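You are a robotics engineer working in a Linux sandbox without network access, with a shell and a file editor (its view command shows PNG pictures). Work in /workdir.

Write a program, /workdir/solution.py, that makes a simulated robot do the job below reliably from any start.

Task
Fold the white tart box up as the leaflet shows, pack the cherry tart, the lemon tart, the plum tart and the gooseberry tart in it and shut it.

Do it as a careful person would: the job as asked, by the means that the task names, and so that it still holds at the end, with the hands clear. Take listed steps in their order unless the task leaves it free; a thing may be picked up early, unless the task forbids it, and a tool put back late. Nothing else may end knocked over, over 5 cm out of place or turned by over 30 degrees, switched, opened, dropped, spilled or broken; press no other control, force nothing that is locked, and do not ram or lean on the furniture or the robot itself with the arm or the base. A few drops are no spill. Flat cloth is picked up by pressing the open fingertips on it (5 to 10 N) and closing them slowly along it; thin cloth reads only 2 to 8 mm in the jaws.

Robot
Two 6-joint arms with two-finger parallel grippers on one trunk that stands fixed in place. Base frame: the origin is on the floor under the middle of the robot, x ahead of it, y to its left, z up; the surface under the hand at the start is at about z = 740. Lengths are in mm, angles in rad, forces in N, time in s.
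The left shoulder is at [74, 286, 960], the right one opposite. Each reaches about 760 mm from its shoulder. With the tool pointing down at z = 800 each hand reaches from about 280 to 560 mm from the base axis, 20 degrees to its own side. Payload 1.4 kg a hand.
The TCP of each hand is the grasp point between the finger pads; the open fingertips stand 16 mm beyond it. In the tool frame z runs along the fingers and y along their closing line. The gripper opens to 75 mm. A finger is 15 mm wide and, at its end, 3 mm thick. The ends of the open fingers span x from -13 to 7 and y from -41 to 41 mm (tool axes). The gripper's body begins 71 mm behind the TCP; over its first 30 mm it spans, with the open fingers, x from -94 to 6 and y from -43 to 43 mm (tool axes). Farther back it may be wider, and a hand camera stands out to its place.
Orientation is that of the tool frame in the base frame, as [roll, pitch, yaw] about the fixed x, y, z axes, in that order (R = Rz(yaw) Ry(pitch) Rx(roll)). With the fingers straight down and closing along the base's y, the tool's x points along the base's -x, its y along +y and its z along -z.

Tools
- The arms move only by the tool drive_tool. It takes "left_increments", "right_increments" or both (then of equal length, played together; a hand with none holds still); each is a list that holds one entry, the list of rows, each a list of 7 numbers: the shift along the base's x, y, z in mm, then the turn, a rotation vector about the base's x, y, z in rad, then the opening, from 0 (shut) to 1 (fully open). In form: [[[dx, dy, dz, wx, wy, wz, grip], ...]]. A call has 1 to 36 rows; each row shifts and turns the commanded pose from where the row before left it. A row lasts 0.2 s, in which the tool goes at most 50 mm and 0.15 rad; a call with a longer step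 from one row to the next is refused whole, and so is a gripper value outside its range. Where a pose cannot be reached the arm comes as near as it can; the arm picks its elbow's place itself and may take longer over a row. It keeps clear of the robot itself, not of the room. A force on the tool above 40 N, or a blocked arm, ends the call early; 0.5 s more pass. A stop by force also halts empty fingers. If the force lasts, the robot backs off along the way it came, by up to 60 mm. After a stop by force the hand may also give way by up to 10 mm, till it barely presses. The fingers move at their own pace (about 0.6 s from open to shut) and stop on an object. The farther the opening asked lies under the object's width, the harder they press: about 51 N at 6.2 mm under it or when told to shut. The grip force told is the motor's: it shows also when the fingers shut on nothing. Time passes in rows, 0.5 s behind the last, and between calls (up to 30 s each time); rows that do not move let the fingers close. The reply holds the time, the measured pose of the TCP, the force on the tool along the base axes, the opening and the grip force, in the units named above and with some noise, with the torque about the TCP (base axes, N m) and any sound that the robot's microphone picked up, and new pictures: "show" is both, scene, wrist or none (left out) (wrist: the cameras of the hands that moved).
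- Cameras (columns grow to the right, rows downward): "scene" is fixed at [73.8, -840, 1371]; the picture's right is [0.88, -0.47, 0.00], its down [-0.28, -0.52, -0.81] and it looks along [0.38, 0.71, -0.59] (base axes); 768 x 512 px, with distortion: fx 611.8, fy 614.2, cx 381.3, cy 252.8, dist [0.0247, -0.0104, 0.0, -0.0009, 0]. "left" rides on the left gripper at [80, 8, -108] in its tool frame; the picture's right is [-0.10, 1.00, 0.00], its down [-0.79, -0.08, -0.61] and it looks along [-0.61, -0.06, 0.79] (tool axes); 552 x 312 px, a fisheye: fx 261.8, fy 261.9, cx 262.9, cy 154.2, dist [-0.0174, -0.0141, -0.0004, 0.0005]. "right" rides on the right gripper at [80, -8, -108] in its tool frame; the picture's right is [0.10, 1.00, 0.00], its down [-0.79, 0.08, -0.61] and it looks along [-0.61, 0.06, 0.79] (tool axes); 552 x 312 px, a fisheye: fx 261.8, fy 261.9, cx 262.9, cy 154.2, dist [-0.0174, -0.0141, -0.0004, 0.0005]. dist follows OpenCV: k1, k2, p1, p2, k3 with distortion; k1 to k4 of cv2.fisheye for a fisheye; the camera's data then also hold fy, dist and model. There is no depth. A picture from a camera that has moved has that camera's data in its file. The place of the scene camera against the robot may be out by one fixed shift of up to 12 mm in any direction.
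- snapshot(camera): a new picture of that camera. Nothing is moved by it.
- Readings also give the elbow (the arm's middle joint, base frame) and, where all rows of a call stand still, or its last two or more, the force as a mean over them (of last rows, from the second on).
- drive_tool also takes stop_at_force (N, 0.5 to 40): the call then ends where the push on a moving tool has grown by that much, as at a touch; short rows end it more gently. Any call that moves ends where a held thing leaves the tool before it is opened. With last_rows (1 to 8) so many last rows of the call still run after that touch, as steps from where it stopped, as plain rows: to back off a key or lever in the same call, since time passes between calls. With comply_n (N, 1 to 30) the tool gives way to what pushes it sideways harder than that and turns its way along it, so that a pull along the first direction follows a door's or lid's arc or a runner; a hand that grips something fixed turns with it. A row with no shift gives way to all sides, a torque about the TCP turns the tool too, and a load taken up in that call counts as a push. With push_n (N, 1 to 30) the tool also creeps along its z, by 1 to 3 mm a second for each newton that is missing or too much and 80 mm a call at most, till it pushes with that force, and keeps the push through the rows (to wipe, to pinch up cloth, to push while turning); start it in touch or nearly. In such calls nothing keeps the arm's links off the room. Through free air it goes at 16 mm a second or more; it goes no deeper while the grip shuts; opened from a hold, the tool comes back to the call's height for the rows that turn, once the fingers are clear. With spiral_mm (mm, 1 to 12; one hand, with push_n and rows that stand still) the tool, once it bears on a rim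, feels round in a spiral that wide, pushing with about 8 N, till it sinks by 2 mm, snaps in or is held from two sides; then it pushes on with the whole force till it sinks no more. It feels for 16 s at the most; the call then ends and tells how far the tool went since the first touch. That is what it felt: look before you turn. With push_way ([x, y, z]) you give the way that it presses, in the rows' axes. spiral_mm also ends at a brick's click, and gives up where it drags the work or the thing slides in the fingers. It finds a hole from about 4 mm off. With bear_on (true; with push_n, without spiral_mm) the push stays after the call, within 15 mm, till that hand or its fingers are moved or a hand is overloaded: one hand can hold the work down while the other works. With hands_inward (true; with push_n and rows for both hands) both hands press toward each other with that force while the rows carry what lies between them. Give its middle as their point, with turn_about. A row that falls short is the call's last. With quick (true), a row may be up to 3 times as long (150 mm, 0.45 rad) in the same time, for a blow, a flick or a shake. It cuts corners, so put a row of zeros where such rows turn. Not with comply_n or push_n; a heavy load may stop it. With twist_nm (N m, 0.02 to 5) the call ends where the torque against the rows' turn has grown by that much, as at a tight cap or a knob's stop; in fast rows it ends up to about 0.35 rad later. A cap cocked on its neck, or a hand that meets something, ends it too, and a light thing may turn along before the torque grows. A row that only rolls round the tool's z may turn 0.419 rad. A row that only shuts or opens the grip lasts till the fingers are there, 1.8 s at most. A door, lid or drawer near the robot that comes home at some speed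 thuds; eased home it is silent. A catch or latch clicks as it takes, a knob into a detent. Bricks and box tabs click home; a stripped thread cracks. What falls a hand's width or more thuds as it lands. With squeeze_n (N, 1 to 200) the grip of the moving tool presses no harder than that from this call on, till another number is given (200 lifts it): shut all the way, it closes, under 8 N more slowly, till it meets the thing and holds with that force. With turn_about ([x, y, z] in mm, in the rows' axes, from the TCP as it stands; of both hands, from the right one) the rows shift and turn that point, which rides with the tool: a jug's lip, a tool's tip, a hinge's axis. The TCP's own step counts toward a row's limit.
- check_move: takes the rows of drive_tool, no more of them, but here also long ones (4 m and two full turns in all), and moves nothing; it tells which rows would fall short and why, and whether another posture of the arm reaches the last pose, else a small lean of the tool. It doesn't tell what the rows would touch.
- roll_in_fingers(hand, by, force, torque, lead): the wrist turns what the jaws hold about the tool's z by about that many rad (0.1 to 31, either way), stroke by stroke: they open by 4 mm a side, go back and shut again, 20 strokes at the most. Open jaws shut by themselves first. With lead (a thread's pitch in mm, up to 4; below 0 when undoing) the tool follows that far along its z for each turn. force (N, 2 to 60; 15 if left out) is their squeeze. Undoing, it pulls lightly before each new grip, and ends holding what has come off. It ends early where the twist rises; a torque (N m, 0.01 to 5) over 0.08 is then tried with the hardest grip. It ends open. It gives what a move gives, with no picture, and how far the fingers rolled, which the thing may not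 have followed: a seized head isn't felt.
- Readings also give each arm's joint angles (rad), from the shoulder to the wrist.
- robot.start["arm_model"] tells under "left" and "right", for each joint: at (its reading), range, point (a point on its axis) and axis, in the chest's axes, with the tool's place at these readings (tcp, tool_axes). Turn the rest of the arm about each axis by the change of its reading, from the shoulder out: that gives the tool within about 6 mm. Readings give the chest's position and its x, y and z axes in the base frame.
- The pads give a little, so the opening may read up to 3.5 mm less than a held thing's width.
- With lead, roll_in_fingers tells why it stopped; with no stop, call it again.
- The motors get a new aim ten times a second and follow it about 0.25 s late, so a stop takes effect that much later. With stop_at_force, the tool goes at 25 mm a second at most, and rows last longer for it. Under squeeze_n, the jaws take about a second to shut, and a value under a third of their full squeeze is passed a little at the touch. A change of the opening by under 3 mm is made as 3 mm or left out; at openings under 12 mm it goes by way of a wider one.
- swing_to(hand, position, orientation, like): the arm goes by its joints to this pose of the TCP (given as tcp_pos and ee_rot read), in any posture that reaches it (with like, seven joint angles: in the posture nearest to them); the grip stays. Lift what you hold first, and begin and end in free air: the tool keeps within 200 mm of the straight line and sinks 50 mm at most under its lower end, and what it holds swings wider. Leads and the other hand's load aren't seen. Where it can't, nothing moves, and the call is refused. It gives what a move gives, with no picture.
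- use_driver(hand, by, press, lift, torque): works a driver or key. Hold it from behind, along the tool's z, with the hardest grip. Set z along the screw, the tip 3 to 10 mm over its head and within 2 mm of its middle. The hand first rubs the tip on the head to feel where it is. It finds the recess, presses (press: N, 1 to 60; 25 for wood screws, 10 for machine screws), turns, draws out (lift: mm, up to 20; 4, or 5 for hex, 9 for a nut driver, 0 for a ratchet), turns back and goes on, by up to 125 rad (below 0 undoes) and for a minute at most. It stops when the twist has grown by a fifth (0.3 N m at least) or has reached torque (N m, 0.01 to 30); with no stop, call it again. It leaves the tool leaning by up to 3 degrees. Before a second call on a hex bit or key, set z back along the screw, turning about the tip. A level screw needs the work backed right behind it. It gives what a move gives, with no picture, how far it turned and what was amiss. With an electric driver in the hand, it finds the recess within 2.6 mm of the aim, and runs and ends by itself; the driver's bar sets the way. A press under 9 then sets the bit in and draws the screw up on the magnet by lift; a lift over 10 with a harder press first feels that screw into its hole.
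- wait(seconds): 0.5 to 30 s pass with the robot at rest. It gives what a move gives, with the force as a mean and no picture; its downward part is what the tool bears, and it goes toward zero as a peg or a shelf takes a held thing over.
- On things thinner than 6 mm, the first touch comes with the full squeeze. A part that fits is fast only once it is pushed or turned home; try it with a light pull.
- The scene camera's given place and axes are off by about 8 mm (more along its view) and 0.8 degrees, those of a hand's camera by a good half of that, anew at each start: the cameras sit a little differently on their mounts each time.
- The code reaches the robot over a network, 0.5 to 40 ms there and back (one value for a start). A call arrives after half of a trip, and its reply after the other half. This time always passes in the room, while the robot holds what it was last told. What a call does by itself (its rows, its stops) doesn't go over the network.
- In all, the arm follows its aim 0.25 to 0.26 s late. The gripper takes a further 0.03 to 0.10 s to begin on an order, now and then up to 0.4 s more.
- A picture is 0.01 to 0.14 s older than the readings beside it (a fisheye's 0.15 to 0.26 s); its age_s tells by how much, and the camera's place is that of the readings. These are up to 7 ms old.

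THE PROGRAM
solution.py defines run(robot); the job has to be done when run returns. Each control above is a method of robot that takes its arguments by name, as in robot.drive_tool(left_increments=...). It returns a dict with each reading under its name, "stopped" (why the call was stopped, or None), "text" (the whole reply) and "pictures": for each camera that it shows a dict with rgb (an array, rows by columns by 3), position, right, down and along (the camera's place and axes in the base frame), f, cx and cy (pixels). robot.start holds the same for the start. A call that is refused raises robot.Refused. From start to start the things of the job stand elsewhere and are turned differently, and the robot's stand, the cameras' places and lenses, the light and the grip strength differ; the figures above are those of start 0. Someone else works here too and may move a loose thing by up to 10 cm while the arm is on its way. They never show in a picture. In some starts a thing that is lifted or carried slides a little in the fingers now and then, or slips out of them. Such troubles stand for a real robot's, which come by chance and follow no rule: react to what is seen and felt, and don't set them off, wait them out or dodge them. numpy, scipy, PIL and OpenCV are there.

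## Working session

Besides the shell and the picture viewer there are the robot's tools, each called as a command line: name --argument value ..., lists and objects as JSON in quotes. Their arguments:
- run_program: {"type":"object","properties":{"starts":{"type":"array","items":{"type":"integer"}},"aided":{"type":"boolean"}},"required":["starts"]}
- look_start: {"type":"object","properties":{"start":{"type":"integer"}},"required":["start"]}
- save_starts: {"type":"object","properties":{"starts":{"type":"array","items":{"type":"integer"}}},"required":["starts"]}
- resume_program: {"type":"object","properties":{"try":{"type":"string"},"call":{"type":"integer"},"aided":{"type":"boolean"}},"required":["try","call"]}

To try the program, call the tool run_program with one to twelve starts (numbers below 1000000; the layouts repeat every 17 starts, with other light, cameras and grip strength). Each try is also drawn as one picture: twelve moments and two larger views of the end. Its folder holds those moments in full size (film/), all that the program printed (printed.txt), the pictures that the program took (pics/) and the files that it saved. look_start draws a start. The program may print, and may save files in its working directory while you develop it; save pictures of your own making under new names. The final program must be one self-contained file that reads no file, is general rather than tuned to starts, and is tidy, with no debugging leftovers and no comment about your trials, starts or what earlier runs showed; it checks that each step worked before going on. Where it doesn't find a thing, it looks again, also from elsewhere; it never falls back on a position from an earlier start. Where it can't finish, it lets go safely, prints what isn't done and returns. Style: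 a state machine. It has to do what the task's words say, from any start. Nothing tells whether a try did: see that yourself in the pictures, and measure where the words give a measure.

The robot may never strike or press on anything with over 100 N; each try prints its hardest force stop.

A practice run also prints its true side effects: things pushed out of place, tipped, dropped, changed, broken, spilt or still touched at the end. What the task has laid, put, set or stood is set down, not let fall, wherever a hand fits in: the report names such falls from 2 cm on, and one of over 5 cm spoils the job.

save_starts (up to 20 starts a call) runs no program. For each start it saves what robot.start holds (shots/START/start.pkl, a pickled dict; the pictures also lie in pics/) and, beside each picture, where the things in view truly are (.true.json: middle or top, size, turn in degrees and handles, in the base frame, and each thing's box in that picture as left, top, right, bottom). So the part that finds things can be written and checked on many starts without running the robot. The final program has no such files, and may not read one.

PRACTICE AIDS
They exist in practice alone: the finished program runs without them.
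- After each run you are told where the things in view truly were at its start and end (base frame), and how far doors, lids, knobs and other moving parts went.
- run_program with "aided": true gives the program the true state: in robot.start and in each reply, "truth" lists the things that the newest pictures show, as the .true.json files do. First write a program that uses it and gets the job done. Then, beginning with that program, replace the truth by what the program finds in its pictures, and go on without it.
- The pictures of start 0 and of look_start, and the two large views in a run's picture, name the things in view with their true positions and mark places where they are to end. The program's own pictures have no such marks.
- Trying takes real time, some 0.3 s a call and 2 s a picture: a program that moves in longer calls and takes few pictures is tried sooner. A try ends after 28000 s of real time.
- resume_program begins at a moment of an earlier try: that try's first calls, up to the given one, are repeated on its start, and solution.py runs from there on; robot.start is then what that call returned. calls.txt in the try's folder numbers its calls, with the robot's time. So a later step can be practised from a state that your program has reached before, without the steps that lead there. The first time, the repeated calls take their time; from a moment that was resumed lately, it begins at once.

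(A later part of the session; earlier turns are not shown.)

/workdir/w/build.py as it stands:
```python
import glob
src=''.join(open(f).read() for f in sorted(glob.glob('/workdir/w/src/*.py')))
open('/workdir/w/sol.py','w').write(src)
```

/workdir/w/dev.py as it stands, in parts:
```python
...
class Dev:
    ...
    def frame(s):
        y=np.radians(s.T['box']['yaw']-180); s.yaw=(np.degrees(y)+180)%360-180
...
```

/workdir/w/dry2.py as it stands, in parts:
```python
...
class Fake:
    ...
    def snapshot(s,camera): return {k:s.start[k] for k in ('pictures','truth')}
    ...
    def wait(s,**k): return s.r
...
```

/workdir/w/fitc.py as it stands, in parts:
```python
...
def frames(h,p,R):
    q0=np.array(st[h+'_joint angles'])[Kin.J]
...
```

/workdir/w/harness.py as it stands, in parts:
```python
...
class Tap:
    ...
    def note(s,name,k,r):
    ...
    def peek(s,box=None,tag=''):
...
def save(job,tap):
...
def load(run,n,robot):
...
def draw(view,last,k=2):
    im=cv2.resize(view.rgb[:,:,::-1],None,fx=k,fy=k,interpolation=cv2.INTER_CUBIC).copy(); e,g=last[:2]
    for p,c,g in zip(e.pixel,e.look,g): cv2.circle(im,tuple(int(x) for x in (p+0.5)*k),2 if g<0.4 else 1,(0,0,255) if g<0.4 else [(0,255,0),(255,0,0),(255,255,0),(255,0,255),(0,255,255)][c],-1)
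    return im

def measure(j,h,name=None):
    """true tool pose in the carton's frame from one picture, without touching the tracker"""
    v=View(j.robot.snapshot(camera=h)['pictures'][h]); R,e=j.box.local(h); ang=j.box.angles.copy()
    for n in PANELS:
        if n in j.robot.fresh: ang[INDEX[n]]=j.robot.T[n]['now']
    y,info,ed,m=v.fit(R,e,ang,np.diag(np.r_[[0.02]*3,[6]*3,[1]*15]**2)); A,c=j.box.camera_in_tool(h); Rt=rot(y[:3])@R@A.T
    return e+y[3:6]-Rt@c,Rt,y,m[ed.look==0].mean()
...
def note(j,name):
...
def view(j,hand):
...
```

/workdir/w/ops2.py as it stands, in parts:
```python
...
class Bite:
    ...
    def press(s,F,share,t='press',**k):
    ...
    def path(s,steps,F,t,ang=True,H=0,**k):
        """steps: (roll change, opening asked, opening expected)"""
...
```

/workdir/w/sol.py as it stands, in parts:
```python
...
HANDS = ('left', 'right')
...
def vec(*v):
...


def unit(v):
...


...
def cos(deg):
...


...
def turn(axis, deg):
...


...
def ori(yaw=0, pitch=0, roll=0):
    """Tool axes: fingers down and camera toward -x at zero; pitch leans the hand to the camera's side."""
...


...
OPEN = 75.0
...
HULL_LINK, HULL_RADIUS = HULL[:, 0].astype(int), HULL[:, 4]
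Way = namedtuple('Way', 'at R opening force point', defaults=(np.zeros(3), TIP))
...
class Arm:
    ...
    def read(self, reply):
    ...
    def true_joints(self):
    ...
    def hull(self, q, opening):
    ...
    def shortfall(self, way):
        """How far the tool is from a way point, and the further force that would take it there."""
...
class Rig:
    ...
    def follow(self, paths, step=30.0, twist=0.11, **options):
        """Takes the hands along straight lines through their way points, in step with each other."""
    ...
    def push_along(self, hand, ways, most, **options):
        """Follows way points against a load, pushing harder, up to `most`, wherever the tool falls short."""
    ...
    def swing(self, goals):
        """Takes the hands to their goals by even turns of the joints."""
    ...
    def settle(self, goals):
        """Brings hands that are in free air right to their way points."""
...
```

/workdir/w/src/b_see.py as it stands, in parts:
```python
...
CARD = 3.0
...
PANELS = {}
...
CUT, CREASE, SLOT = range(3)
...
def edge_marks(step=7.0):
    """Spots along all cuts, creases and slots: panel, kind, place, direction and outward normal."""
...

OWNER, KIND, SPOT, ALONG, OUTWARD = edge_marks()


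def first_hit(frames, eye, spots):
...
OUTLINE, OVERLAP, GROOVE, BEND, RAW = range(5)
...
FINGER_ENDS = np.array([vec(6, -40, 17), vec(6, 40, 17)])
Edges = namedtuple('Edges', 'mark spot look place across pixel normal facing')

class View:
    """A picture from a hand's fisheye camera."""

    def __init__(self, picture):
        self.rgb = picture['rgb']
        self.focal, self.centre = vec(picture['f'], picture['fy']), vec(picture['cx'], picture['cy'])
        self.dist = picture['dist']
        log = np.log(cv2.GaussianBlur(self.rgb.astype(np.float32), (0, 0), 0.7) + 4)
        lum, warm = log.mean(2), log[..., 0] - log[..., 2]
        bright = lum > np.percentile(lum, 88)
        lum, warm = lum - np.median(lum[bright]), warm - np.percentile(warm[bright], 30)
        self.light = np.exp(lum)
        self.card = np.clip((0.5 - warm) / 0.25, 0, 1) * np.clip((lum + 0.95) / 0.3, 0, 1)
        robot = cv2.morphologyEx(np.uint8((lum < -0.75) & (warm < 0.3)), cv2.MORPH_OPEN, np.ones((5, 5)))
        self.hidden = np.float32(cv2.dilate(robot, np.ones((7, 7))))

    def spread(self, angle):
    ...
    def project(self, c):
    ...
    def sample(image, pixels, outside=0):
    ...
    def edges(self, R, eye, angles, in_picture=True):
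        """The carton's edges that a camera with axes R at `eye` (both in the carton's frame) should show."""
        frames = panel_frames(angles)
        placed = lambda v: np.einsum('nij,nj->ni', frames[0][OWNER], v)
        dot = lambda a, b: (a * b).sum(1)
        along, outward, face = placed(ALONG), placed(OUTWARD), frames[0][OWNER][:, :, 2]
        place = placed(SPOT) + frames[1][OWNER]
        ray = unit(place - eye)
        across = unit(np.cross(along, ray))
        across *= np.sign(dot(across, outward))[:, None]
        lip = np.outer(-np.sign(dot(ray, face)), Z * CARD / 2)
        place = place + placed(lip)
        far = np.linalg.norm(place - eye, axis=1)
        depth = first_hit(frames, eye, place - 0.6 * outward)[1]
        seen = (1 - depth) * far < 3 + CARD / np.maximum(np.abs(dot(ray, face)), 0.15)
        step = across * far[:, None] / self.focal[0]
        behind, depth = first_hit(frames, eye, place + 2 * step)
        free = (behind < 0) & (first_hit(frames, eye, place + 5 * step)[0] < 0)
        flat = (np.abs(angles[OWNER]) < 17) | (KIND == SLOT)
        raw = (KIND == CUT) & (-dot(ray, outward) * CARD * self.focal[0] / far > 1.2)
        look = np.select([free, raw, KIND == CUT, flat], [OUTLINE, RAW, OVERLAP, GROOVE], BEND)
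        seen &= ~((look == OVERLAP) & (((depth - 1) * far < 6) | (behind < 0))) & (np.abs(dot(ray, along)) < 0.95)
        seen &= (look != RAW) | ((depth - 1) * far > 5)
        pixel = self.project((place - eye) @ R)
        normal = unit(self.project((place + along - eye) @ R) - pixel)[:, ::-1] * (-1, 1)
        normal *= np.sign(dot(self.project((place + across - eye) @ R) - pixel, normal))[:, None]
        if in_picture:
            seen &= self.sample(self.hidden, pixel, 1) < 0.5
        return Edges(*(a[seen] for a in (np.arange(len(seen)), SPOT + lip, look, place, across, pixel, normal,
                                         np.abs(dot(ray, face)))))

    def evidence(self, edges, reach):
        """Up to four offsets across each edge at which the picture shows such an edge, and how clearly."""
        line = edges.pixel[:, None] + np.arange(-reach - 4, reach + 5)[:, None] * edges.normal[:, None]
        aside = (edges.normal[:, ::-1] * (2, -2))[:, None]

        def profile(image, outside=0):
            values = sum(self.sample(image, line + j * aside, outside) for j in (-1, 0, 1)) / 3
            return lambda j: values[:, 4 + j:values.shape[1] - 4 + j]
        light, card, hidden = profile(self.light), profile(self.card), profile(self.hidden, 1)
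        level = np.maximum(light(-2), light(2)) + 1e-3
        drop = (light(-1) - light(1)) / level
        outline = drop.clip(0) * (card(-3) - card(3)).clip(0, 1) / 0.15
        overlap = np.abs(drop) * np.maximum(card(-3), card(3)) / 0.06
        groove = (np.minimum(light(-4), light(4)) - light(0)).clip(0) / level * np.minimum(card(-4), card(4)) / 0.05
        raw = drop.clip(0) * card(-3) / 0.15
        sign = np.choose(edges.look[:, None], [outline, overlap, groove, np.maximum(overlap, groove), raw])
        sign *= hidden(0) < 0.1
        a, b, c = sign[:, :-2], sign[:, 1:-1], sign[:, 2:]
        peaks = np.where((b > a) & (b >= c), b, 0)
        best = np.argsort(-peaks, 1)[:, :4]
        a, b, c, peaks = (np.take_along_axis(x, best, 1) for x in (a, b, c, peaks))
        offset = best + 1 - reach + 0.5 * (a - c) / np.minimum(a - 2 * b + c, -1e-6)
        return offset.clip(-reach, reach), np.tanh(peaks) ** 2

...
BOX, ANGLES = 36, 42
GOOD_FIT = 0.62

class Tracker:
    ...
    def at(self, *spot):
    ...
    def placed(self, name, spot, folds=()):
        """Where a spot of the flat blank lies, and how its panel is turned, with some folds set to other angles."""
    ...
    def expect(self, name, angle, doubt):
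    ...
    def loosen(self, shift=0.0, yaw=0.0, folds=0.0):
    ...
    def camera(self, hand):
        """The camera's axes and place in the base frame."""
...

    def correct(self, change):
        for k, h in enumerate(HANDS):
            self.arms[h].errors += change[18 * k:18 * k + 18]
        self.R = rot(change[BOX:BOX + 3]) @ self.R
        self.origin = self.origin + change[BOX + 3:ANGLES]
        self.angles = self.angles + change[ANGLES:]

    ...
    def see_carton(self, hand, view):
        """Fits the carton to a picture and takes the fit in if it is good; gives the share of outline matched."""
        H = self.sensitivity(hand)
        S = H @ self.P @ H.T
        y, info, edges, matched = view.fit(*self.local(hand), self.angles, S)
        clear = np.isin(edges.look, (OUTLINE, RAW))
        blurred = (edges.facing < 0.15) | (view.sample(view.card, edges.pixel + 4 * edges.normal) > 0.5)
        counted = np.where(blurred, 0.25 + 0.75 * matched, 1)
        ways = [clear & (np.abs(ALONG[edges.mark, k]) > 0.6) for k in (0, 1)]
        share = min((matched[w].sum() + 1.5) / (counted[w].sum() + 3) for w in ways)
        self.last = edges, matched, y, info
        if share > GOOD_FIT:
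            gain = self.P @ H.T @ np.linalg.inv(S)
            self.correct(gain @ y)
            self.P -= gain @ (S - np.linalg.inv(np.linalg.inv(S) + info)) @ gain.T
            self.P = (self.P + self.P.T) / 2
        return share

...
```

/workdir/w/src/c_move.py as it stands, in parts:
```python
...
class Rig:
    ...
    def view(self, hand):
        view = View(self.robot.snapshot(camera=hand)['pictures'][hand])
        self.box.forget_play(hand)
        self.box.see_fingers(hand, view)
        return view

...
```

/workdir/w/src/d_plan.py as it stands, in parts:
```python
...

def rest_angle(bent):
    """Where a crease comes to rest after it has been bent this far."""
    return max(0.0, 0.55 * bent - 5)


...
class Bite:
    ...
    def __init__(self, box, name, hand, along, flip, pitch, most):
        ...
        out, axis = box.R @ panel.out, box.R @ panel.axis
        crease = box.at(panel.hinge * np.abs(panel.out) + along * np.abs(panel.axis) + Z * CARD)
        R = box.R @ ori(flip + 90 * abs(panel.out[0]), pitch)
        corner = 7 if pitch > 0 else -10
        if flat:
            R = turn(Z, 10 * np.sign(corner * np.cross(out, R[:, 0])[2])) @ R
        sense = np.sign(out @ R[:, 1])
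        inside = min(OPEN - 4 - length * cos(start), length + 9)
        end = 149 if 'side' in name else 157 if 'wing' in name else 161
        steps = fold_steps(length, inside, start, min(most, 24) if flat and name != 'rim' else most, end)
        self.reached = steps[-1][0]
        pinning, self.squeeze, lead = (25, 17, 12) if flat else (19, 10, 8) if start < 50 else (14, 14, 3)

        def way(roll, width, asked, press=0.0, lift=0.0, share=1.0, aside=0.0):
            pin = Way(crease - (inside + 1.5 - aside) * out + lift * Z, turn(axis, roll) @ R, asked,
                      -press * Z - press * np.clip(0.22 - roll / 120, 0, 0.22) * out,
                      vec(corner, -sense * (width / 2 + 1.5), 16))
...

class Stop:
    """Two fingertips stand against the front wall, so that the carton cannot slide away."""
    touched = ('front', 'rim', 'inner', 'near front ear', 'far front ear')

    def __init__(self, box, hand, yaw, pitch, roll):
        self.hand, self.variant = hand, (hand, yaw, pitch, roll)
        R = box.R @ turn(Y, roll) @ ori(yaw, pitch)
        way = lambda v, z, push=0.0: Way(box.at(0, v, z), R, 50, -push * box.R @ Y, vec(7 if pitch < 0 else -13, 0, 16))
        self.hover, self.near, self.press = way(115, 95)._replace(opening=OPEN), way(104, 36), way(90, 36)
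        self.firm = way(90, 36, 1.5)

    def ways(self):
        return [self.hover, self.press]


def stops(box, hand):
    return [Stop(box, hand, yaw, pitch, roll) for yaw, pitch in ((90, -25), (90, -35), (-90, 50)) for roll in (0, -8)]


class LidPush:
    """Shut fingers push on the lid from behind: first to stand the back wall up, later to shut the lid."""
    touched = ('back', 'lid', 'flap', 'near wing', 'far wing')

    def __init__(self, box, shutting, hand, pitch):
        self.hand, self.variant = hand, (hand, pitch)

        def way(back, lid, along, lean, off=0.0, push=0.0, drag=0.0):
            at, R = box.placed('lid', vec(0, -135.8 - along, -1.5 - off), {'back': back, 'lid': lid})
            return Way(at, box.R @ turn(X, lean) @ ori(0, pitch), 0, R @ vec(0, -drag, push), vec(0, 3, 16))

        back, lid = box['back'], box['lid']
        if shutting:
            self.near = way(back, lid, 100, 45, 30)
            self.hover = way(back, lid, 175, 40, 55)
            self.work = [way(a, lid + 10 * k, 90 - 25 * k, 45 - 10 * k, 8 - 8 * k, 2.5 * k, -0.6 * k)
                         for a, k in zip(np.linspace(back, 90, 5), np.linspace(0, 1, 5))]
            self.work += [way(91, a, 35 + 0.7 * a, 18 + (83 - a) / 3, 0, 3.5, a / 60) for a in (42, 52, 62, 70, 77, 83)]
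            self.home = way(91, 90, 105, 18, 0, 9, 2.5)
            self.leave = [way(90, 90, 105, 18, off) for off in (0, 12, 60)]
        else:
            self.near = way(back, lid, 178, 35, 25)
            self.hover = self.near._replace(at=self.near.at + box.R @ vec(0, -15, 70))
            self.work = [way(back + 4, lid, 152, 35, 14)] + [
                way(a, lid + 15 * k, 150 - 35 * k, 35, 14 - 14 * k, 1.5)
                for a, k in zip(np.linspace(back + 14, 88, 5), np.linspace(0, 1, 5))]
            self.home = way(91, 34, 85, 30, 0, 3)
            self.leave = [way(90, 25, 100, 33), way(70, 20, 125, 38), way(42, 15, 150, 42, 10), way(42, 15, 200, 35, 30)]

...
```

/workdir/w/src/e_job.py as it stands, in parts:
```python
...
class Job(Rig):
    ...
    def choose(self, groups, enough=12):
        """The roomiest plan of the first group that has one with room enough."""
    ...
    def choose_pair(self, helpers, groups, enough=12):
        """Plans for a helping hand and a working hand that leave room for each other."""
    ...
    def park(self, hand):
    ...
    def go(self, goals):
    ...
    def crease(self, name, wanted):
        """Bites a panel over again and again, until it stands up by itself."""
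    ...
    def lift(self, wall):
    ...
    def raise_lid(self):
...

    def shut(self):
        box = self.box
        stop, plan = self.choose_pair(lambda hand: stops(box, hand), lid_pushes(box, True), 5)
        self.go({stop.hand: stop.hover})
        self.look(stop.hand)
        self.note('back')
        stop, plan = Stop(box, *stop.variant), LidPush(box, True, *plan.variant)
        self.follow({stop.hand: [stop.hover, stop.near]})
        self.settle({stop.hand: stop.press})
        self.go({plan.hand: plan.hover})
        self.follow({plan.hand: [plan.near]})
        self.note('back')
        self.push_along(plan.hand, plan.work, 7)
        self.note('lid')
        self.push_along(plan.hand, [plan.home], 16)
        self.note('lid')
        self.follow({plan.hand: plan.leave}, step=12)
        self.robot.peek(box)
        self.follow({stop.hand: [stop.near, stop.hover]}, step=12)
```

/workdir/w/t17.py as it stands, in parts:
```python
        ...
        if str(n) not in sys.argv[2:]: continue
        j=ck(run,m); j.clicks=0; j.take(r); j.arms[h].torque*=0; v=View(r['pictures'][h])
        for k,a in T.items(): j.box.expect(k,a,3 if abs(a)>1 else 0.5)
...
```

```bash
cd /workdir; python - <<'E'
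p='w/src/b_see.py'; s=open(p).read()
s=s.replace('''    """A picture from a hand's fisheye camera."""

    def __init__(self, picture):
''','''    """A picture from a hand's fisheye camera; `spheres` wrap the arms, in the camera's frame."""

    def __init__(self, picture, spheres):
''')
s=s.replace('''        self.light = np.exp(lum)
        self.card = np.clip((0.5 - warm) / 0.25, 0, 1) * np.clip((lum + 0.95) / 0.3, 0, 1)
        robot = cv2.morphologyEx(np.uint8((lum < -0.75) & (warm < 0.3)), cv2.MORPH_OPEN, np.ones((5, 5)))
        self.hidden = np.float32(cv2.dilate(robot, np.ones((7, 7))))
''','''        self.light, self.blue = np.exp(lum), np.exp(lum - warm / 2)
        self.card = np.clip((0.52 - warm) / 0.25, 0, 1) * np.clip((lum + 1.35) / 0.3, 0, 1)
        rays = self.rays(np.dstack(np.meshgrid(np.arange(lum.shape[1]), np.arange(lum.shape[0]))))
        covered = lambda more: (rays @ spheres[:, :3].T > np.sqrt(
            ((spheres[:, :3] ** 2).sum(1) - (spheres[:, 3] + more) ** 2).clip(0))).any(2)
        dark = (lum < -0.6) & (warm < 0.3) & covered(14) | (lum < -1.35) & (warm < 0.3) | covered(-3)
        dark = cv2.morphologyEx(np.uint8(dark), cv2.MORPH_OPEN, np.ones((5, 5)))
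        self.hidden = np.float32(cv2.dilate(dark, np.ones((7, 7))))
''')
s=s.replace('''        lip = np.outer(-np.sign(dot(ray, face)), Z * CARD / 2)
''','''        inside = dot(ray, face) < 0
        inside &= (KIND != CREASE) | (dot(ray, frames[0][PARENT][:, :, 2]) < 0)
        corner = (KIND == CREASE) * np.tan(np.radians(angles[OWNER].clip(0, 100)) / 2)
        lip = np.where(inside, CARD / 2, -CARD / 2)[:, None] * (Z - corner[:, None] * OUTWARD)
''')
s=s.replace('''OWNER, KIND, SPOT, ALONG, OUTWARD = edge_marks()
''','''OWNER, KIND, SPOT, ALONG, OUTWARD = edge_marks()
PARENT = np.array([p.parent or 0 for p in PANELS.values()])[OWNER]
''')
s=s.replace('''        outline = drop.clip(0) * (card(-3) - card(3)).clip(0, 1) / 0.15
''','''        outline = ((blue(-1) - blue(1)) / (blue(-2) + 1e-3)).clip(0) * (card(-3) - card(3)).clip(0, 1) / 0.15
''').replace("light, card, hidden = profile(self.light), profile(self.card), profile(self.hidden, 1)","light, blue, card, hidden = profile(self.light), profile(self.blue), profile(self.card), profile(self.hidden, 1)")
s=s.replace('''    def correct(self, change):
        for k, h in enumerate(HANDS):''','''    def arms_from(self, hand):
        """The spheres that wrap both arms, as this hand's camera has them before it."""
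        axes, eye = self.camera(hand)
        spheres = np.vstack([np.c_[(a.hull(a.true_joints(), a.opening) - eye) @ axes, HULL_RADIUS]
                             for a in self.arms.values()])
        return spheres[np.linalg.norm(spheres[:, :3], axis=1) > spheres[:, 3] + 45]

    def correct(self, change):
        for k, h in enumerate(HANDS):''')
open(p,'w').write(s)
p='w/src/c_move.py'; s=open(p).read()
s=s.replace("View(self.robot.snapshot(camera=hand)['pictures'][hand])","View(self.robot.snapshot(camera=hand)['pictures'][hand], self.box.arms_from(hand))")
open(p,'w').write(s)
p='w/harness.py'; s=open(p).read()
s=s.replace("View(j.robot.snapshot(camera=h)['pictures'][h])","View(j.robot.snapshot(camera=h)['pictures'][h],j.box.arms_from(h))")
s=s.replace("im=cv2.resize(view.rgb[:,:,::-1],None","im=cv2.resize(np.where(view.hidden[...,None]>0,view.rgb[:,:,::-1]//2+np.uint8([60,0,0]),view.rgb[:,:,::-1]),None")
open(p,'w').write(s)
p='w/t17.py'; s=open(p).read()
s=s.replace("View(r['pictures'][h])","View(r['pictures'][h],j.box.arms_from(h))")
open(p,'w').write(s)
E
cd w; python t17.py 071 603; cp m.png m1.png; python t17.py 069 371 379 391;  time python t17.py 074 633 638; python -c "
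import cv2,numpy as np
cv2.imwrite('m.png',np.vstack([cv2.imread('m1.png'),cv2.imread('m.png')]))"
```

```text
603 q0.58 [(148, 0.52), (24, 1.0), (22, 0.41), (149, 0.85), (34, 0.61)]
371 q0.69 [(97, 0.59), (34, 0.88), (79, 0.28), (38, 0.95), (24, 0.41)]
379 q0.66 [(75, 0.74), (12, 0.84), (31, 0.8), (57, 0.86), (27, 0.7)]
391 q0.69 [(122, 0.6), (32, 0.98), (49, 0.29), (33, 0.85), (32, 0.41)]
633 q0.45 [(88, 0.57), (13, 0.73), (92, 0.66), (8, 0.0)]
638 q0.78 [(68, 0.75), (75, 0.96)]
real	0m0.527s
user	0m0.655s
sys	0m0.067s
```

View /workdir/w/m.png

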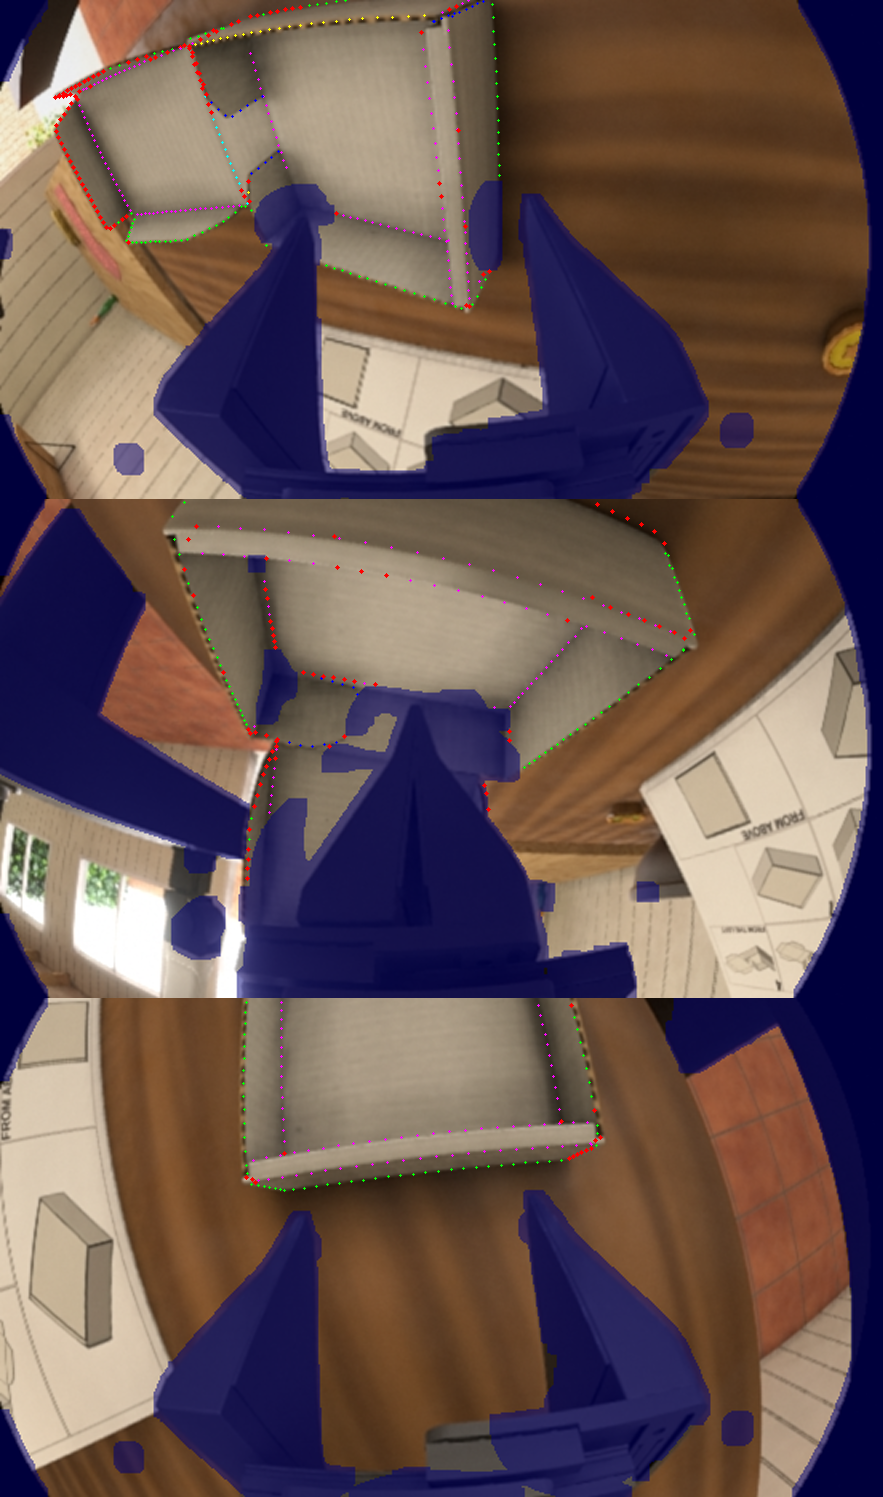

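```bash
cd /workdir; python - <<'E'
p='w/src/b_see.py'; s=open(p).read()
s=s.replace('''        look = np.select([free, raw, KIND == CUT, flat], [OUTLINE, RAW, OVERLAP, GROOVE], BEND)
        seen &= ~((look == OVERLAP) & (((depth - 1) * far < 6) | (behind < 0))) & (np.abs(dot(ray, along)) < 0.95)
        seen &= (look != RAW) | ((depth - 1) * far > 5)
        pixel = self.project((place - eye) @ R)
        normal = unit(self.project((place + along - eye) @ R) - pixel)[:, ::-1] * (-1, 1)
''','''        over_table = place[:, 2] < -260 * ray[:, 2]
        look = np.select([free & over_table, free, raw, KIND == CUT, flat], [OUTLINE, OVERLAP, RAW, OVERLAP, GROOVE], BEND)
        seen &= free | (look != OVERLAP) | ((depth - 1) * far > 6) & (behind >= 0)
        seen &= (look != RAW) | ((depth - 1) * far > 5)
        seen &= np.abs(dot(ray, along)) < 0.95
        pixel = self.project((place - eye) @ R)
        tangent = self.project((place + along - eye) @ R) - pixel
        worth = np.minimum(np.linalg.norm(tangent, axis=1), 1) * np.where(np.abs(dot(ray, face)) < 0.12, 0.3, 1)
        normal = unit(tangent)[:, ::-1] * (-1, 1)
''')
s=s.replace("normal facing')","normal worth')").replace("pixel, normal,\n                                         np.abs(dot(ray, face)))))","pixel, normal, worth)))")
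s=s.replace('''        outline = ((blue(-1) - blue(1)) / (blue(-2) + 1e-3)).clip(0) * (card(-3) - card(3)).clip(0, 1) / 0.15
        overlap = np.abs(drop) * np.maximum(card(-3), card(3)) / 0.06
''','''        outline = ((blue(-1) - blue(1)) / (blue(-2) + 1e-3)).clip(0) * (card(-3) - card(3)).clip(0, 1) / 0.15
        overlap = np.maximum(np.abs(drop) * np.maximum(card(-3), card(3)) / 0.06, outline)
''')
a=s.index("        clear = np.isin(edges.look"); b=s.index("        self.last = edges")
s=s[:a]+'''        faint = (edges.look != OUTLINE) | (view.sample(view.card, edges.pixel + 4 * edges.normal) > 0.5)
        worth = edges.worth * np.where(faint, 0.5, 1) * (edges.look != GROOVE)
        ways = [worth * (np.abs(ALONG[edges.mark, k]) > 0.6) for k in (0, 1)]
        share = min((w @ matched + 1.2) / (w.sum() + 3) for w in ways)
'''+s[b:]
open(p,'w').write(s)

p='w/src/d_plan.py'; s=open(p).read()
s=s.replace("end = 149 if 'side' in name else 157 if 'wing' in name else 161","end = BEND_TO[name.split()[-1]]")
s=s.replace('''def rest_angle(bent):''','''BEND_TO = {'side': 149, 'rim': 161, 'wing': 157, 'flap': 114}


def rest_angle(bent):''')
a=s.index('class Stop:'); b=s.index('class LidPush:')
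s=s[:a]+'''class Stop:
    """Two fingertips stand against the front or the back wall, so that the carton cannot slide away."""
    touched = ('front', 'rim', 'inner', 'near front ear', 'far front ear', 'back')

    def __init__(self, box, hand, yaw, pitch, roll):
        self.hand, self.variant = hand, (hand, yaw, pitch, roll)
        R, out = box.R @ turn(Y, roll) @ ori(yaw, pitch), Y if hand == 'left' else -Y
        wall = 90 if hand == 'left' else 86.5 + 38 * cos(box['back'])
        way = lambda v, z: Way(box.at((wall + v) * out + z * Z), R, 50, point=vec(7 if pitch < 0 else -13, 0, 16))
        self.hover, self.near, self.press = way(28, 95)._replace(opening=OPEN), way(14, 38), way(0, 38)
        self.push = -box.R @ out

    def ways(self):
        return [self.hover, self.press]


def stops(box, hand):
    side = 1 if hand == 'left' else -1
    return [Stop(box, hand, side * yaw, pitch, roll)
            for yaw, pitch in ((90, -25), (90, -35), (-90, 50)) for roll in (0, -8)]


class Tuck:
    """One finger brings the lid down while the other bends the flap in behind the front wall."""
    touched = tuple(PANELS)

    def __init__(self, box, hand, u, pitch):
        self.hand, self.variant = hand, (hand, u, pitch)
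        back, lid, flap = box['back'], box['lid'], box['flap']
        self.hinge = box.R @ Y * 38 * cos(back)

        def way(lid, flap, lever, down=0.0, inward=0.0, off=0.0):
            folds = {'back': max(back, np.interp(lid, (58, 67, 78, 90), (80, 84, 86, 88))), 'lid': lid, 'flap': flap}
            shift = box.R @ Y * 38 * (cos(folds['back']) - cos(back))
            upper = box.placed('lid', vec(u, -271, -1.5 - off), folds)[0] + shift
            lower = box.placed('flap', vec(u, -298.8 - lever, -1.5 - off), folds)[0] + shift
            _, v, z = (upper - lower) @ box.R
            R = box.R @ turn(X, -np.degrees(np.arctan2(z, -v))) @ ori(0, pitch)
            return Way((upper + lower) / 2, R, min(np.hypot(v, z), OPEN), box.R @ vec(0, -inward, -down),
                       vec(7 if pitch > 0 else -10, 0, 16))

        self.near = way(lid, flap, 42, off=12)._replace(opening=OPEN)
        self.hover = self.near._replace(at=self.near.at + 40 * Z)
        self.work = [way((lid + 70) / 2, flap, 40, 0.5, off=4), way(70, flap + 3, 37, 1),
                     way(71, (flap + 110) / 2, 33, 1.5, 1.5), way(72, 110, 28, 1.5, 4), way(78, 108, 26, 2, 4),
                     way(82, 102, 25, 3, 3.5)]
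        self.home = [way(83, 62, 34, 2), way(86, 40, 44, 4), way(90, 40, 46, 8)]
        self.leave = [way(90, 40, 46), way(90, 40, 46, off=12)]
        self.leave.append(self.leave[-1]._replace(at=self.leave[-1].at + 60 * Z, opening=OPEN))

    def ways(self):
        return [self.hover] + self.work[1::2] + self.home[-1:]


def tucks(box):
    yield [Tuck(box, 'left', 0, pitch) for pitch in (5, 18, -10)]


'''+s[b:]
a=s.index("            self.work += [way(91, a, 35 + 0.7 * a"); b=s.index("        else:\n            self.near = way(back, lid, 178")
s=s[:a]+'''            self.work += [way(91, a, 35 + 0.7 * a, 18 + (83 - a) / 3, 0, 2.5, a / 100) for a in (42, 52, 60, 66)]
            self.home = way(88, 80, 90, 18, 0, 1.5)
            self.leave = [way(86, 68, 80, 22), way(80, 56, 70, 25, 5), way(80, 56, 70, 25, 45)]
'''+s[b:]
open(p,'w').write(s)

p='w/src/e_job.py'; s=open(p).read()
a=s.index("        self.push_along(plan.hand, plan.work, 7)")
s=s[:a]+'''        self.push_along(plan.hand, plan.work, 7)
        self.follow({stop.hand: [stop.near, stop.hover._replace(at=stop.hover.at - 20 * stop.push)]}, step=15)
        self.follow({plan.hand: [plan.home]}, step=8)
        self.robot.peek(box)
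        self.robot.wait(seconds=20)
        self.follow({plan.hand: plan.leave}, step=12)
        box.loosen(shift=5, yaw=2, folds=1)
        box.expect('back', 81, 3)
        box.expect('lid', 60, 6)
        self.robot.peek(box)
        self.note('lid')

    def tuck(self):
        box = self.box
        stop, plan = self.choose_pair(lambda hand: stops(box, hand), tucks(box))
        self.go({stop.hand: stop.hover})
        self.look(stop.hand)
        self.note('lid')
        self.go({plan.hand: plan.hover})
        self.look(plan.hand)
        self.note('lid')
        stop, plan = Stop(box, *stop.variant), Tuck(box, *plan.variant)
        self.follow({stop.hand: [stop.hover, stop.near]})
        self.settle({stop.hand: stop.press})
        self.follow({plan.hand: [plan.hover, plan.near]})
        for way in plan.work + plan.home:
            push = stop.push * max(0, -way.force @ stop.push - 1)
            self.follow({plan.hand: [way], stop.hand: [stop.press._replace(force=push)]}, step=6)
            for h, w in ((stop.hand, stop.press), (plan.hand, way)):
                print(self.arms[h].shortfall(w)[0] @ box.R, end=' ')
            print('w%.0f/%.0f' % (self.arms[plan.hand].opening, way.opening), end=' '); self.robot.peek()
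        self.robot.wait(seconds=25)
        self.follow({plan.hand: plan.leave, stop.hand: [stop.near, stop.hover]}, step=12)
'''
open(p,'w').write(s)
E
cat > solution.py <<'E'
import sys; sys.path.insert(0,'/workdir/w')
from harness import *
def run(robot):
    j,tap=load('070',537,robot); Tap.strict=False; box=j.box; Tap.mute=('NBE','FBE','FS','FFE','NFE','NS','fr','ri','in')
    j.crease('near wing',80); j.crease('flap',45); j.lift('back')
    j.raise_lid(); j.shut(); j.tuck(); tap.wait(seconds=20); tap.peek(box); save(j,tap)
E
python w/dry2.py | grep -v "^\[" | tail -30; cd w;  python t17.py 071 603; python t17.py 069 371 379 391; python t17.py 074 633 638
```

```text
  #538 q0.70 NW 0/75
r -208 0 5 38 plan 157 | th0 r0/24 w30/30 g0 in85 z13 sl0  #545 q0.70 NW 0/81
  #548 q0.70 fl 0/1
r 0 0 5 38 plan 39 | th0 r-0/23 w59/59 g0 in330 z13 sl0  #554 q0.70 fl 0/16
r 0 0 5 38 plan 80 | th0 r-0/37 w52/52 g0 in326 z13 sl0  #560 q0.70 fl 0/39
r 0 0 5 38 plan 113 | th0 r-0/38 w42/42 g0 in321 z13 sl0  #566 q0.70 fl 0/57
pair 31 ('left', 20, 0, 20, -15, 15) ('far wing', 'right', -232, 5, 47, 54)
  #577 q0.70 FW -99/87
#581  [415, 47] y-10 est [382, 34] y-15.7 fl=0/57 NW=0/81 FW=?/87
  #584 q0.70 ba -0/25
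pair 8 ('left', 45, -70, 5, -28, 15) ('right', 5)
#597  [415, 47] y-10 est [382, 34] y-15.7 ba=-0/25 fl=0/57 NW=0/81 FW=?/87
#601  [415, 47] y-10 est [382, 34] y-15.7 ba=-0/46 li=0/18 fl=0/57 NW=0/81 FW=?/87
  #601 q0.70 ba -0/46
pair 40 ('left', 90, -25, 0) ('right', 5)
  #604 q0.70 ba -0/46
  #608 q0.70 ba -0/46
#629  [415, 47] y-10 est [382, 34] y-15.7 ba=-0/46 li=0/18 fl=0/57 NW=0/81 FW=?/87
#632  [415, 47] y-10 est [382, 34] y-15.7 ba=-0/81 li=0/60 fl=0/57 NW=0/81 FW=?/87
  #632 q0.70 li 0/60
pair 24 ('right', 90, 50, 0) ('left', 0, 18)
  #635 q0.70 li 0/60
  #638 q0.70 li 0/60
#663  [415, 47] y-10 est [382, 34] y-15.7 ba=-0/81 li=0/60 fl=0/57 NW=0/81 FW=?/87
14 dry done 96 calls 679 rows 1 s
603 q0.78 [(83, 0.68), (89, 0.97), (22, 0.38), (147, 0.87), (35, 0.6)]
371 q0.65 [(97, 0.59), (34, 0.88), (79, 0.28), (38, 0.96), (24, 0.41)]
379 q0.70 [(75, 0.74), (12, 0.84), (31, 0.8), (57, 0.86), (27, 0.7)]
391 q0.63 [(122, 0.6), (32, 0.98), (49, 0.29), (33, 0.85), (32, 0.41)]
633 q0.62 [(74, 0.64), (21, 0.79), (94, 0.7), (4, 0.0)]
638 q0.77 [(68, 0.75), (75, 0.96)]
```

```bash
cd /workdir; sed -i "s/^GOOD_FIT = 0.62/GOOD_FIT = 0.56/" w/src/b_see.py
```

```text
(no output)
```

resume_program --try "070_start14" --call 537 --aided true

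```text
start 14: the program ran to its end; ended at 1573 s after 177 calls; force stops 0; side effects: none; picture: runs/075_start14/film.png
truly, at the start (base frame, mm): white tart box middle [415.0, 49.0, 741.0], turned 170.0 degrees; cherry tart middle [439.0, 442.0, 750.0], turned 147.0 degrees; white tart box inside top [414.0, 47.0, 743.0], turned 170.0 degrees; lemon tart middle [543.0, 374.0, 750.0], turned -117.0 degrees; plum tart middle [332.0, -359.0, 750.0], turned -134.0 degrees; gooseberry tart middle [640.0, -308.0, 750.0], turned 64.0 degrees; white tart box right front ear middle [330.0, 179.0, 741.0], turned to -0.0 degrees (shut 90.0, open 0.0); white tart box wall top middle [440.0, 187.0, 741.0], turned to -0.0 degrees (shut 90.0, open 0.0); white tart box front wall middle [435.0, 159.0, 741.0], turned to -0.0 degrees (shut 90.0, open 0.0); white tart box inner wall middle [445.0, 215.0, 741.0], turned to -0.0 degrees (shut 90.0, open 0.0); white tart box right lid wing middle [279.0, -153.0, 741.0], turned to 0.0 degrees (shut 90.0, open 0.0); white tart box right side middle [309.0, 68.0, 741.0], turned to -0.0 degrees (shut 90.0, open 0.0); white tart box right back ear middle [289.0, -42.0, 741.0], turned to 0.0 degrees (shut 90.0, open 0.0); white tart box lid middle [375.0, -167.0, 741.0], turned to 0.0 degrees (shut 90.0, open 0.0); white tart box back wall middle [394.0, -62.0, 741.0], turned to -0.0 degrees (shut 90.0, open 0.0); white tart box lid flap middle [356.0, -268.0, 741.0], turned to 0.0 degrees (shut 90.0, open 0.0)
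truly, at the end (base frame, mm): white tart box middle [399.0, 91.0, 741.0], turned 164.0 degrees; cherry tart middle [439.0, 442.0, 750.0], turned 147.0 degrees; white tart box inside top [398.0, 90.0, 743.0], turned 164.0 degrees; lemon tart middle [543.0, 374.0, 750.0], turned -117.0 degrees; plum tart middle [332.0, -359.0, 750.0], turned -134.0 degrees; gooseberry tart middle [640.0, -308.0, 750.0], turned 64.0 degrees; white tart box lid middle [366.0, -23.0, 861.0], turned to 43.5 degrees (shut 90.0, open 0.0); white tart box wall top middle [421.0, 172.0, 793.0], turned to 80.1 degrees (shut 90.0, open 0.0); white tart box inner wall middle [420.0, 168.0, 768.0], turned to 99.0 degrees (shut 90.0, open 0.0); white tart box back wall middle [370.0, -9.0, 761.0], turned to 47.9 degrees (shut 90.0, open 0.0); white tart box front wall middle [422.0, 175.0, 767.0], turned to 89.5 degrees (shut 90.0, open 0.0); white tart box left lid wing middle [447.0, -25.0, 864.0], turned to 86.1 degrees (shut 90.0, open 0.0); white tart box right lid wing middle [297.0, 17.0, 864.0], turned to 87.3 degrees (shut 90.0, open 0.0); white tart box right front ear middle [370.0, 186.0, 768.0], turned to 89.6 degrees (shut 90.0, open 0.0); white tart box left back ear middle [427.0, -4.0, 768.0], turned to 89.0 degrees (shut 90.0, open 0.0); white tart box right back ear middle [324.0, 25.0, 768.0], turned to 88.6 degrees (shut 90.0, open 0.0)
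truly, parts that move: white tart box right front ear turns from 90 (shut) to 0 (open) degrees: -0 at the start, -0 to 89.6 on the way, 89.6 at the end; white tart box wall top turns from 90 (shut) to 0 (open) degrees: -0 at the start, -0 to 80.4 on the way, 80.1 at the end; white tart box front wall turns from 90 (shut) to 0 (open) degrees: -0 at the start, -0 to 89.5 on the way, 89.5 at the end; white tart box inner wall turns from 90 (shut) to 0 (open) degrees: -0 at the start, -0 to 99 on the way, 99 at the end; white tart box right lid wing turns from 90 (shut) to 0 (open) degrees: 0 at the start, 0 to 148 on the way, 87.3 at the end; white tart box right side turns from 90 (shut) to 0 (open) degrees: -0 at the start, -0 to 88.8 on the way, 88.7 at the end; white tart box right back ear turns from 90 (shut) to 0 (open) degrees: 0 at the start, 0 to 90.1 on the way, 88.6 at the end; white tart box lid turns from 90 (shut) to 0 (open) degrees: 0 at the start, -5.2 to 75.8 on the way, 43.5 at the end
z1 sl-1  #590 q0.81 fl 41/42
r 0 0 5 38 plan 112 | th111 r37/38 w43/42 g0 in40 z1 sl0  #601 q0.82 fl 58/59
pair 17 ('left', 20, 0, 5, -28, 15) ('near wing', 'right', -232, 5, 47, 66)
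  #614 q0.76 NW 88/90
#619  [387, 48] y-15 est [384, 42] y-15.9 li=-5/1 fl=58/59 NW=85/90 FW=?/87
  #623 q0.59 ba -99/25
pair 8 ('left', 45, -70, 5, -28, 15) ('right', 5)
#637  [387, 48] y-15 est [385, 42] y-15.5 ba=90/25 li=35/4 fl=58/59 NW=87/86 FW=86/87
#642  [387, 48] y-15 est [386, 42] y-15.5 ba=44/50 li=18/14 fl=58/59 NW=87/86 FW=?/87
  #642 q0.68 ba 44/50
pair 40 ('left', 90, -25, 0) ('right', 5)
  #646 q0.73 ba -99/50
  #653 q0.73 ba 44/50
[-0.6  0.5  0.1] [0. 0. 0.] w0 g39 #655  [386, 47] y-15 ba=44 li=18 fl=58 NW=87 FW=86
[-1.5 -2.6 -1.1] [-0.1  0.9 -0.1] w0 g39 #657  [387, 48] y-15 ba=56 li=18 fl=58 NW=87 FW=86
[-1.1 -2.1 -0.5] [-0.2  0.5  0.1] w0 g39 #659  [387, 48] y-15 ba=67 li=21 fl=58 NW=87 FW=86
[ 1.5 -0.7  2. ] [-0.3  0.2  0.1] w0 g39 #661  [387, 48] y-15 ba=78 li=23 fl=58 NW=87 FW=86
[0.8 1.4 2.9] [-0.2 -0.3  0.2] w0 g39 #663  [387, 48] y-15 ba=88 li=24 fl=58 NW=87 FW=86
[ 0.1  2.5 -1. ] [-0.3 -0.5  0.9] w0 g39 #665  [388, 50] y-15 ba=90 li=37 fl=58 NW=87 FW=86
[0.4 4.  2.1] [-0.3  0.8 -0.2] w0 g39 #668  [388, 52] y-15 ba=90 li=49 fl=58 NW=87 FW=86
[1.1 1.  1.3] [-0.3  1.2 -0.6] w0 g40 #670  [388, 54] y-15 ba=90 li=59 fl=58 NW=87 FW=87
[ 0.9  0.9 -0.3] [-0.3  1.  -0.6] w0 g39 #672  [388, 54] y-15 ba=90 li=64 fl=58 NW=87 FW=87
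#675  [391, 62] y-15 est [386, 42] y-15.6 ba=90/50 li=75/14 fl=58/59 NW=87/86 FW=87/87
#678  [392, 65] y-15 est [386, 42] y-15.6 ba=56/81 li=48/60 fl=58/59 NW=87/86 FW=86/87
  #678 q0.73 li 48/60
pair 24 ('right', 90, 50, 0) ('left', 0, 18)
  #682 q0.30 li 45/60
  #686 q0.15 li 45/60
[0.5 1.1 0.7] [-0.5 -0.7 -0. ] w65/65 #694  [392, 73] y-16 ba=51 li=45 fl=58 NW=87 FW=86
[0.5 1.1 0.7] [ 0.2 -1.1  0.9] w57/57 #696  [392, 73] y-16 ba=51 li=45 FW=86
[-0.9 -1.1 -0.4] [3.4 5.2 1.9] w47/47 #698  [392, 73] y-16 ba=51 li=45
[-5.2 -8.3 -6.5] [ 6.4 13.4 -2.7] w35/34 #700  [393, 77] y-15 ba=51 li=45 FW=86
[-4.5 -8.8 -6.5] [ 6.8 11.3 -1.2] w35/34 #702  [393, 77] y-15 ba=51 li=45
[-5.  -9.7 -7.5] [9.8 9.2 4.2] w35/36 #704  [393, 78] y-15 ba=51 li=44
[-5.2 -6.7 -5.3] [ 5.7 -5.2  7.5] w55/55 #706  [393, 78] y-15 ba=51 li=44
[-5.2 -6.7 -5.3] [4.5 1.2 3.8] w69/69 #708  [394, 80] y-15 ba=50 li=44
[-5.2 -6.7 -5.3] [ 2.2  6.4 -7.3] w71/71 #710  [394, 80] y-15 ba=48 li=44
#714  [399, 89] y-16 est [386, 42] y-15.6 ba=48/81 li=44/60 fl=?/59 NW=87/86 FW=86/87
```

```bash
cd /workdir; python - <<'E'
p='w/src/d_plan.py'; s=open(p).read()
a=s.index('class Stop:')
s=s[:a]+'''class Stop:
    """Two fingertips stand against the front wall, so that the carton cannot slide away."""
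    touched = ('front', 'rim', 'inner', 'near front ear', 'far front ear')

    def __init__(self, box, hand, yaw, pitch, roll):
        self.hand, self.variant = hand, (hand, yaw, pitch, roll)
        R = box.R @ turn(Y, roll) @ ori(yaw, pitch)
        way = lambda v, z: Way(box.at(0, v, z), R, 50, point=vec(7 if pitch < 0 else -13, 0, 16))
        self.hover, self.near, self.press = way(118, 95)._replace(opening=OPEN), way(104, 38), way(90, 38)
        self.leave = [self.near, way(150, 60), way(160, 130)]

    def ways(self):
        return [self.hover, self.press, self.leave[-1]]


def stops(box, hand):
    return [Stop(box, hand, yaw, pitch, roll) for yaw, pitch in ((90, -25), (90, -35), (-90, 50)) for roll in (0, -8)]


class LidPush:
    """A fingertip pushes the lid from behind: first to stand the back wall up, later to bring the lid over.

    For that the jaws are open, and the rear finger ends against the back wall.
    """
    touched = ('back', 'lid', 'flap', 'near wing', 'far wing')

    def __init__(self, box, shutting, hand, pitch):
        self.hand, self.variant = hand, (hand, pitch)
        opening = OPEN * shutting

        def way(back, lid, along, lean, off=0.0, push=0.0):
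            at, R = box.placed('lid', vec(0, -135.8 - along, -1.5 - off), {'back': back, 'lid': lid})
            return Way(at, box.R @ turn(X, lean) @ ori(0, pitch), opening, push * R[:, 2], vec(0, opening / 2 + 2, 16))

        back, lid = box['back'], box['lid']
        if shutting:
            self.hover, self.near = way(back, lid, 175, 40, 45), way(back, lid, 100, 45, 25)
            self.work = [way(back + (90 - back) * k, max(lid, 28 * k), 90 - 36 * k, 45 - 3 * k, 8 - 8 * k, 2 * k)
                         for k in np.linspace(0, 1, 5)]
            self.work += [way(*step, 0, 2.5) for step in ((90, 42, 55, 42), (90, 52, 60, 40), (89, 59, 63, 39))
                          if step[1] > lid]
            self.home = way(88, 65, 67, 39.5, 0, 2)
            self.leave = [self.home._replace(at=self.home.at + box.R @ vec(0, -25, up), force=0 * Z) for up in (15, 90)]
        else:
            self.near = way(back, lid, 178, 35, 25)
            self.hover = self.near._replace(at=self.near.at + box.R @ vec(0, -15, 70))
            self.work = [way(back + 4, lid, 152, 35, 14)] + [
                way(a, lid + 15 * k, 150 - 35 * k, 35, 14 - 14 * k, 1.5)
                for a, k in zip(np.linspace(back + 14, 88, 5), np.linspace(0, 1, 5))]
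            self.home = way(91, 34, 85, 30, 0, 3)
            self.leave = [way(90, 25, 100, 33), way(70, 20, 125, 38), way(42, 15, 150, 42, 10), way(42, 15, 200, 35, 30)]

    def ways(self):
        return [self.hover, self.near] + self.work[::2] + [self.home, self.leave[-1]]


def lid_pushes(box, shutting):
    yield [LidPush(box, shutting, 'right', pitch) for pitch in (5, 20, -10)]


class Tuck:
    """One finger brings the lid down while the other bends the flap in behind the front wall."""
    touched = tuple(PANELS)

    def __init__(self, box, hand, pitch):
        self.hand, self.variant = hand, (hand, pitch)
        flap = min(box['flap'], 85)

        def way(lid, flap, lever, down=0.0, inward=0.0, off=0.0):
            folds = {'back': 88, 'lid': lid, 'flap': flap}
            upper = box.placed('lid', vec(0, -271, -1.5 - off), folds)[0]
            lower = box.placed('flap', vec(0, -298.8 - lever, -1.5 - off), folds)[0]
            _, v, z = (upper - lower) @ box.R
            R = box.R @ turn(X, -np.degrees(np.arctan2(z, -v))) @ ori(0, pitch)
            return Way((upper + lower) / 2, R, min(np.hypot(v, z), OPEN), box.R @ vec(0, -inward, -down),
                       vec(7 if pitch > 0 else -10, 0, 16))

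        self.near = way(62, flap, 44, off=10)._replace(opening=OPEN)
        self.hover = self.near._replace(at=self.near.at + box.R @ vec(0, 10, 30))
        self.work = [way(68, flap + 3, 37, 1), way(69, (flap + 110) / 2, 33, 1.5, 1.5), way(70, 110, 28, 1.5, 3.5),
                     way(76, 108, 26, 2, 3.5), way(80, 102, 25, 3, 3)]
        self.home = [way(81, 62, 34, 2), way(85, 40, 44, 4), way(92, 40, 46, 8)]
        self.leave = [way(92, 40, 46), way(92, 40, 46, off=12)]
        self.leave.append(self.leave[-1]._replace(at=self.leave[-1].at + 60 * Z, opening=OPEN))

    def ways(self):
        return [self.hover] + self.work[::2] + self.home[-1:]


def tucks(box):
    yield [Tuck(box, 'left', pitch) for pitch in (5, 18, -10)]
'''
open(p,'w').write(s)
p='w/src/e_job.py'; s=open(p).read()
a=s.index("    def shut(self):")
s=s[:a]+'''    def shut(self):
        box = self.box
        stop, push = self.choose_pair(lambda hand: stops(box, hand), lid_pushes(box, True))
        tuck = self.choose(tucks(box))
        self.go({stop.hand: stop.hover})
        self.look(stop.hand)
        self.note('back')
        stop, push, tuck = Stop(box, *stop.variant), LidPush(box, True, *push.variant), Tuck(box, *tuck.variant)
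        self.follow({stop.hand: [stop.hover, stop.near]})
        self.settle({stop.hand: stop.press})
        self.go({push.hand: push.hover})
        self.follow({push.hand: [push.near] + push.work[:4]}, step=12)
        self.push_along(push.hand, push.work[4:] + [push.home], 7)
        self.follow({stop.hand: stop.leave}, step=20)
        self.swing({tuck.hand: tuck.hover._replace(at=tuck.hover.at + 50 * box.R @ Y)})
        self.follow({tuck.hand: [tuck.hover]})
        self.settle({tuck.hand: tuck.near})
        self.robot.peek(box)
        self.note('lid')
        for way in tuck.work + tuck.home:
            backing = box.R @ Y * max(0, -way.force @ box.R @ Y - 1)
            self.follow({tuck.hand: [way], push.hand: [push.home._replace(force=backing)]}, step=6)
            for h, w in ((push.hand, push.home), (tuck.hand, way)):
                print(self.arms[h].shortfall(w)[0] @ box.R, end=' ')
            print('w%.0f/%.0f' % (self.arms[tuck.hand].opening, way.opening), end=' '); self.robot.peek()
        self.follow({push.hand: push.leave}, step=15)
        self.robot.wait(seconds=25)
        self.follow({tuck.hand: tuck.leave}, step=12)
'''
open(p,'w').write(s)
E
cat > solution.py <<'E'
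import sys; sys.path.insert(0,'/workdir/w')
from harness import *
def run(robot):
    j,tap=load('075',642,robot); Tap.strict=False; box=j.box; Tap.mute=('NBE','FBE','FS','FFE','NFE','NS','fr','ri','in','NW','FW')
    box.expect('back',44,2); box.expect('lid',18,2)
    j.shut(); tap.peek(box); j.park('right'); j.park('left'); tap.wait(seconds=30); tap.peek(box); save(j,tap)
E
python w/dry2.py | grep -v "^\[" | tail -30
```

```text
pair 27 ('left', 90, -25, 0) ('right', 20)
  #645 q0.68 ba -0/44
#666  [415, 47] y-10 est [386, 42] y-15.5 ba=-0/44 li=0/18 fl=0/59
  #666 q0.68 li 0/18
#686  [415, 47] y-10 est [386, 42] y-15.5 ba=-0/44 li=0/18 fl=0/59
#694  [415, 47] y-10 est [386, 42] y-15.5 ba=-0/44 li=0/18 fl=0/59
14 dry done 34 calls 181 rows 0 s
```

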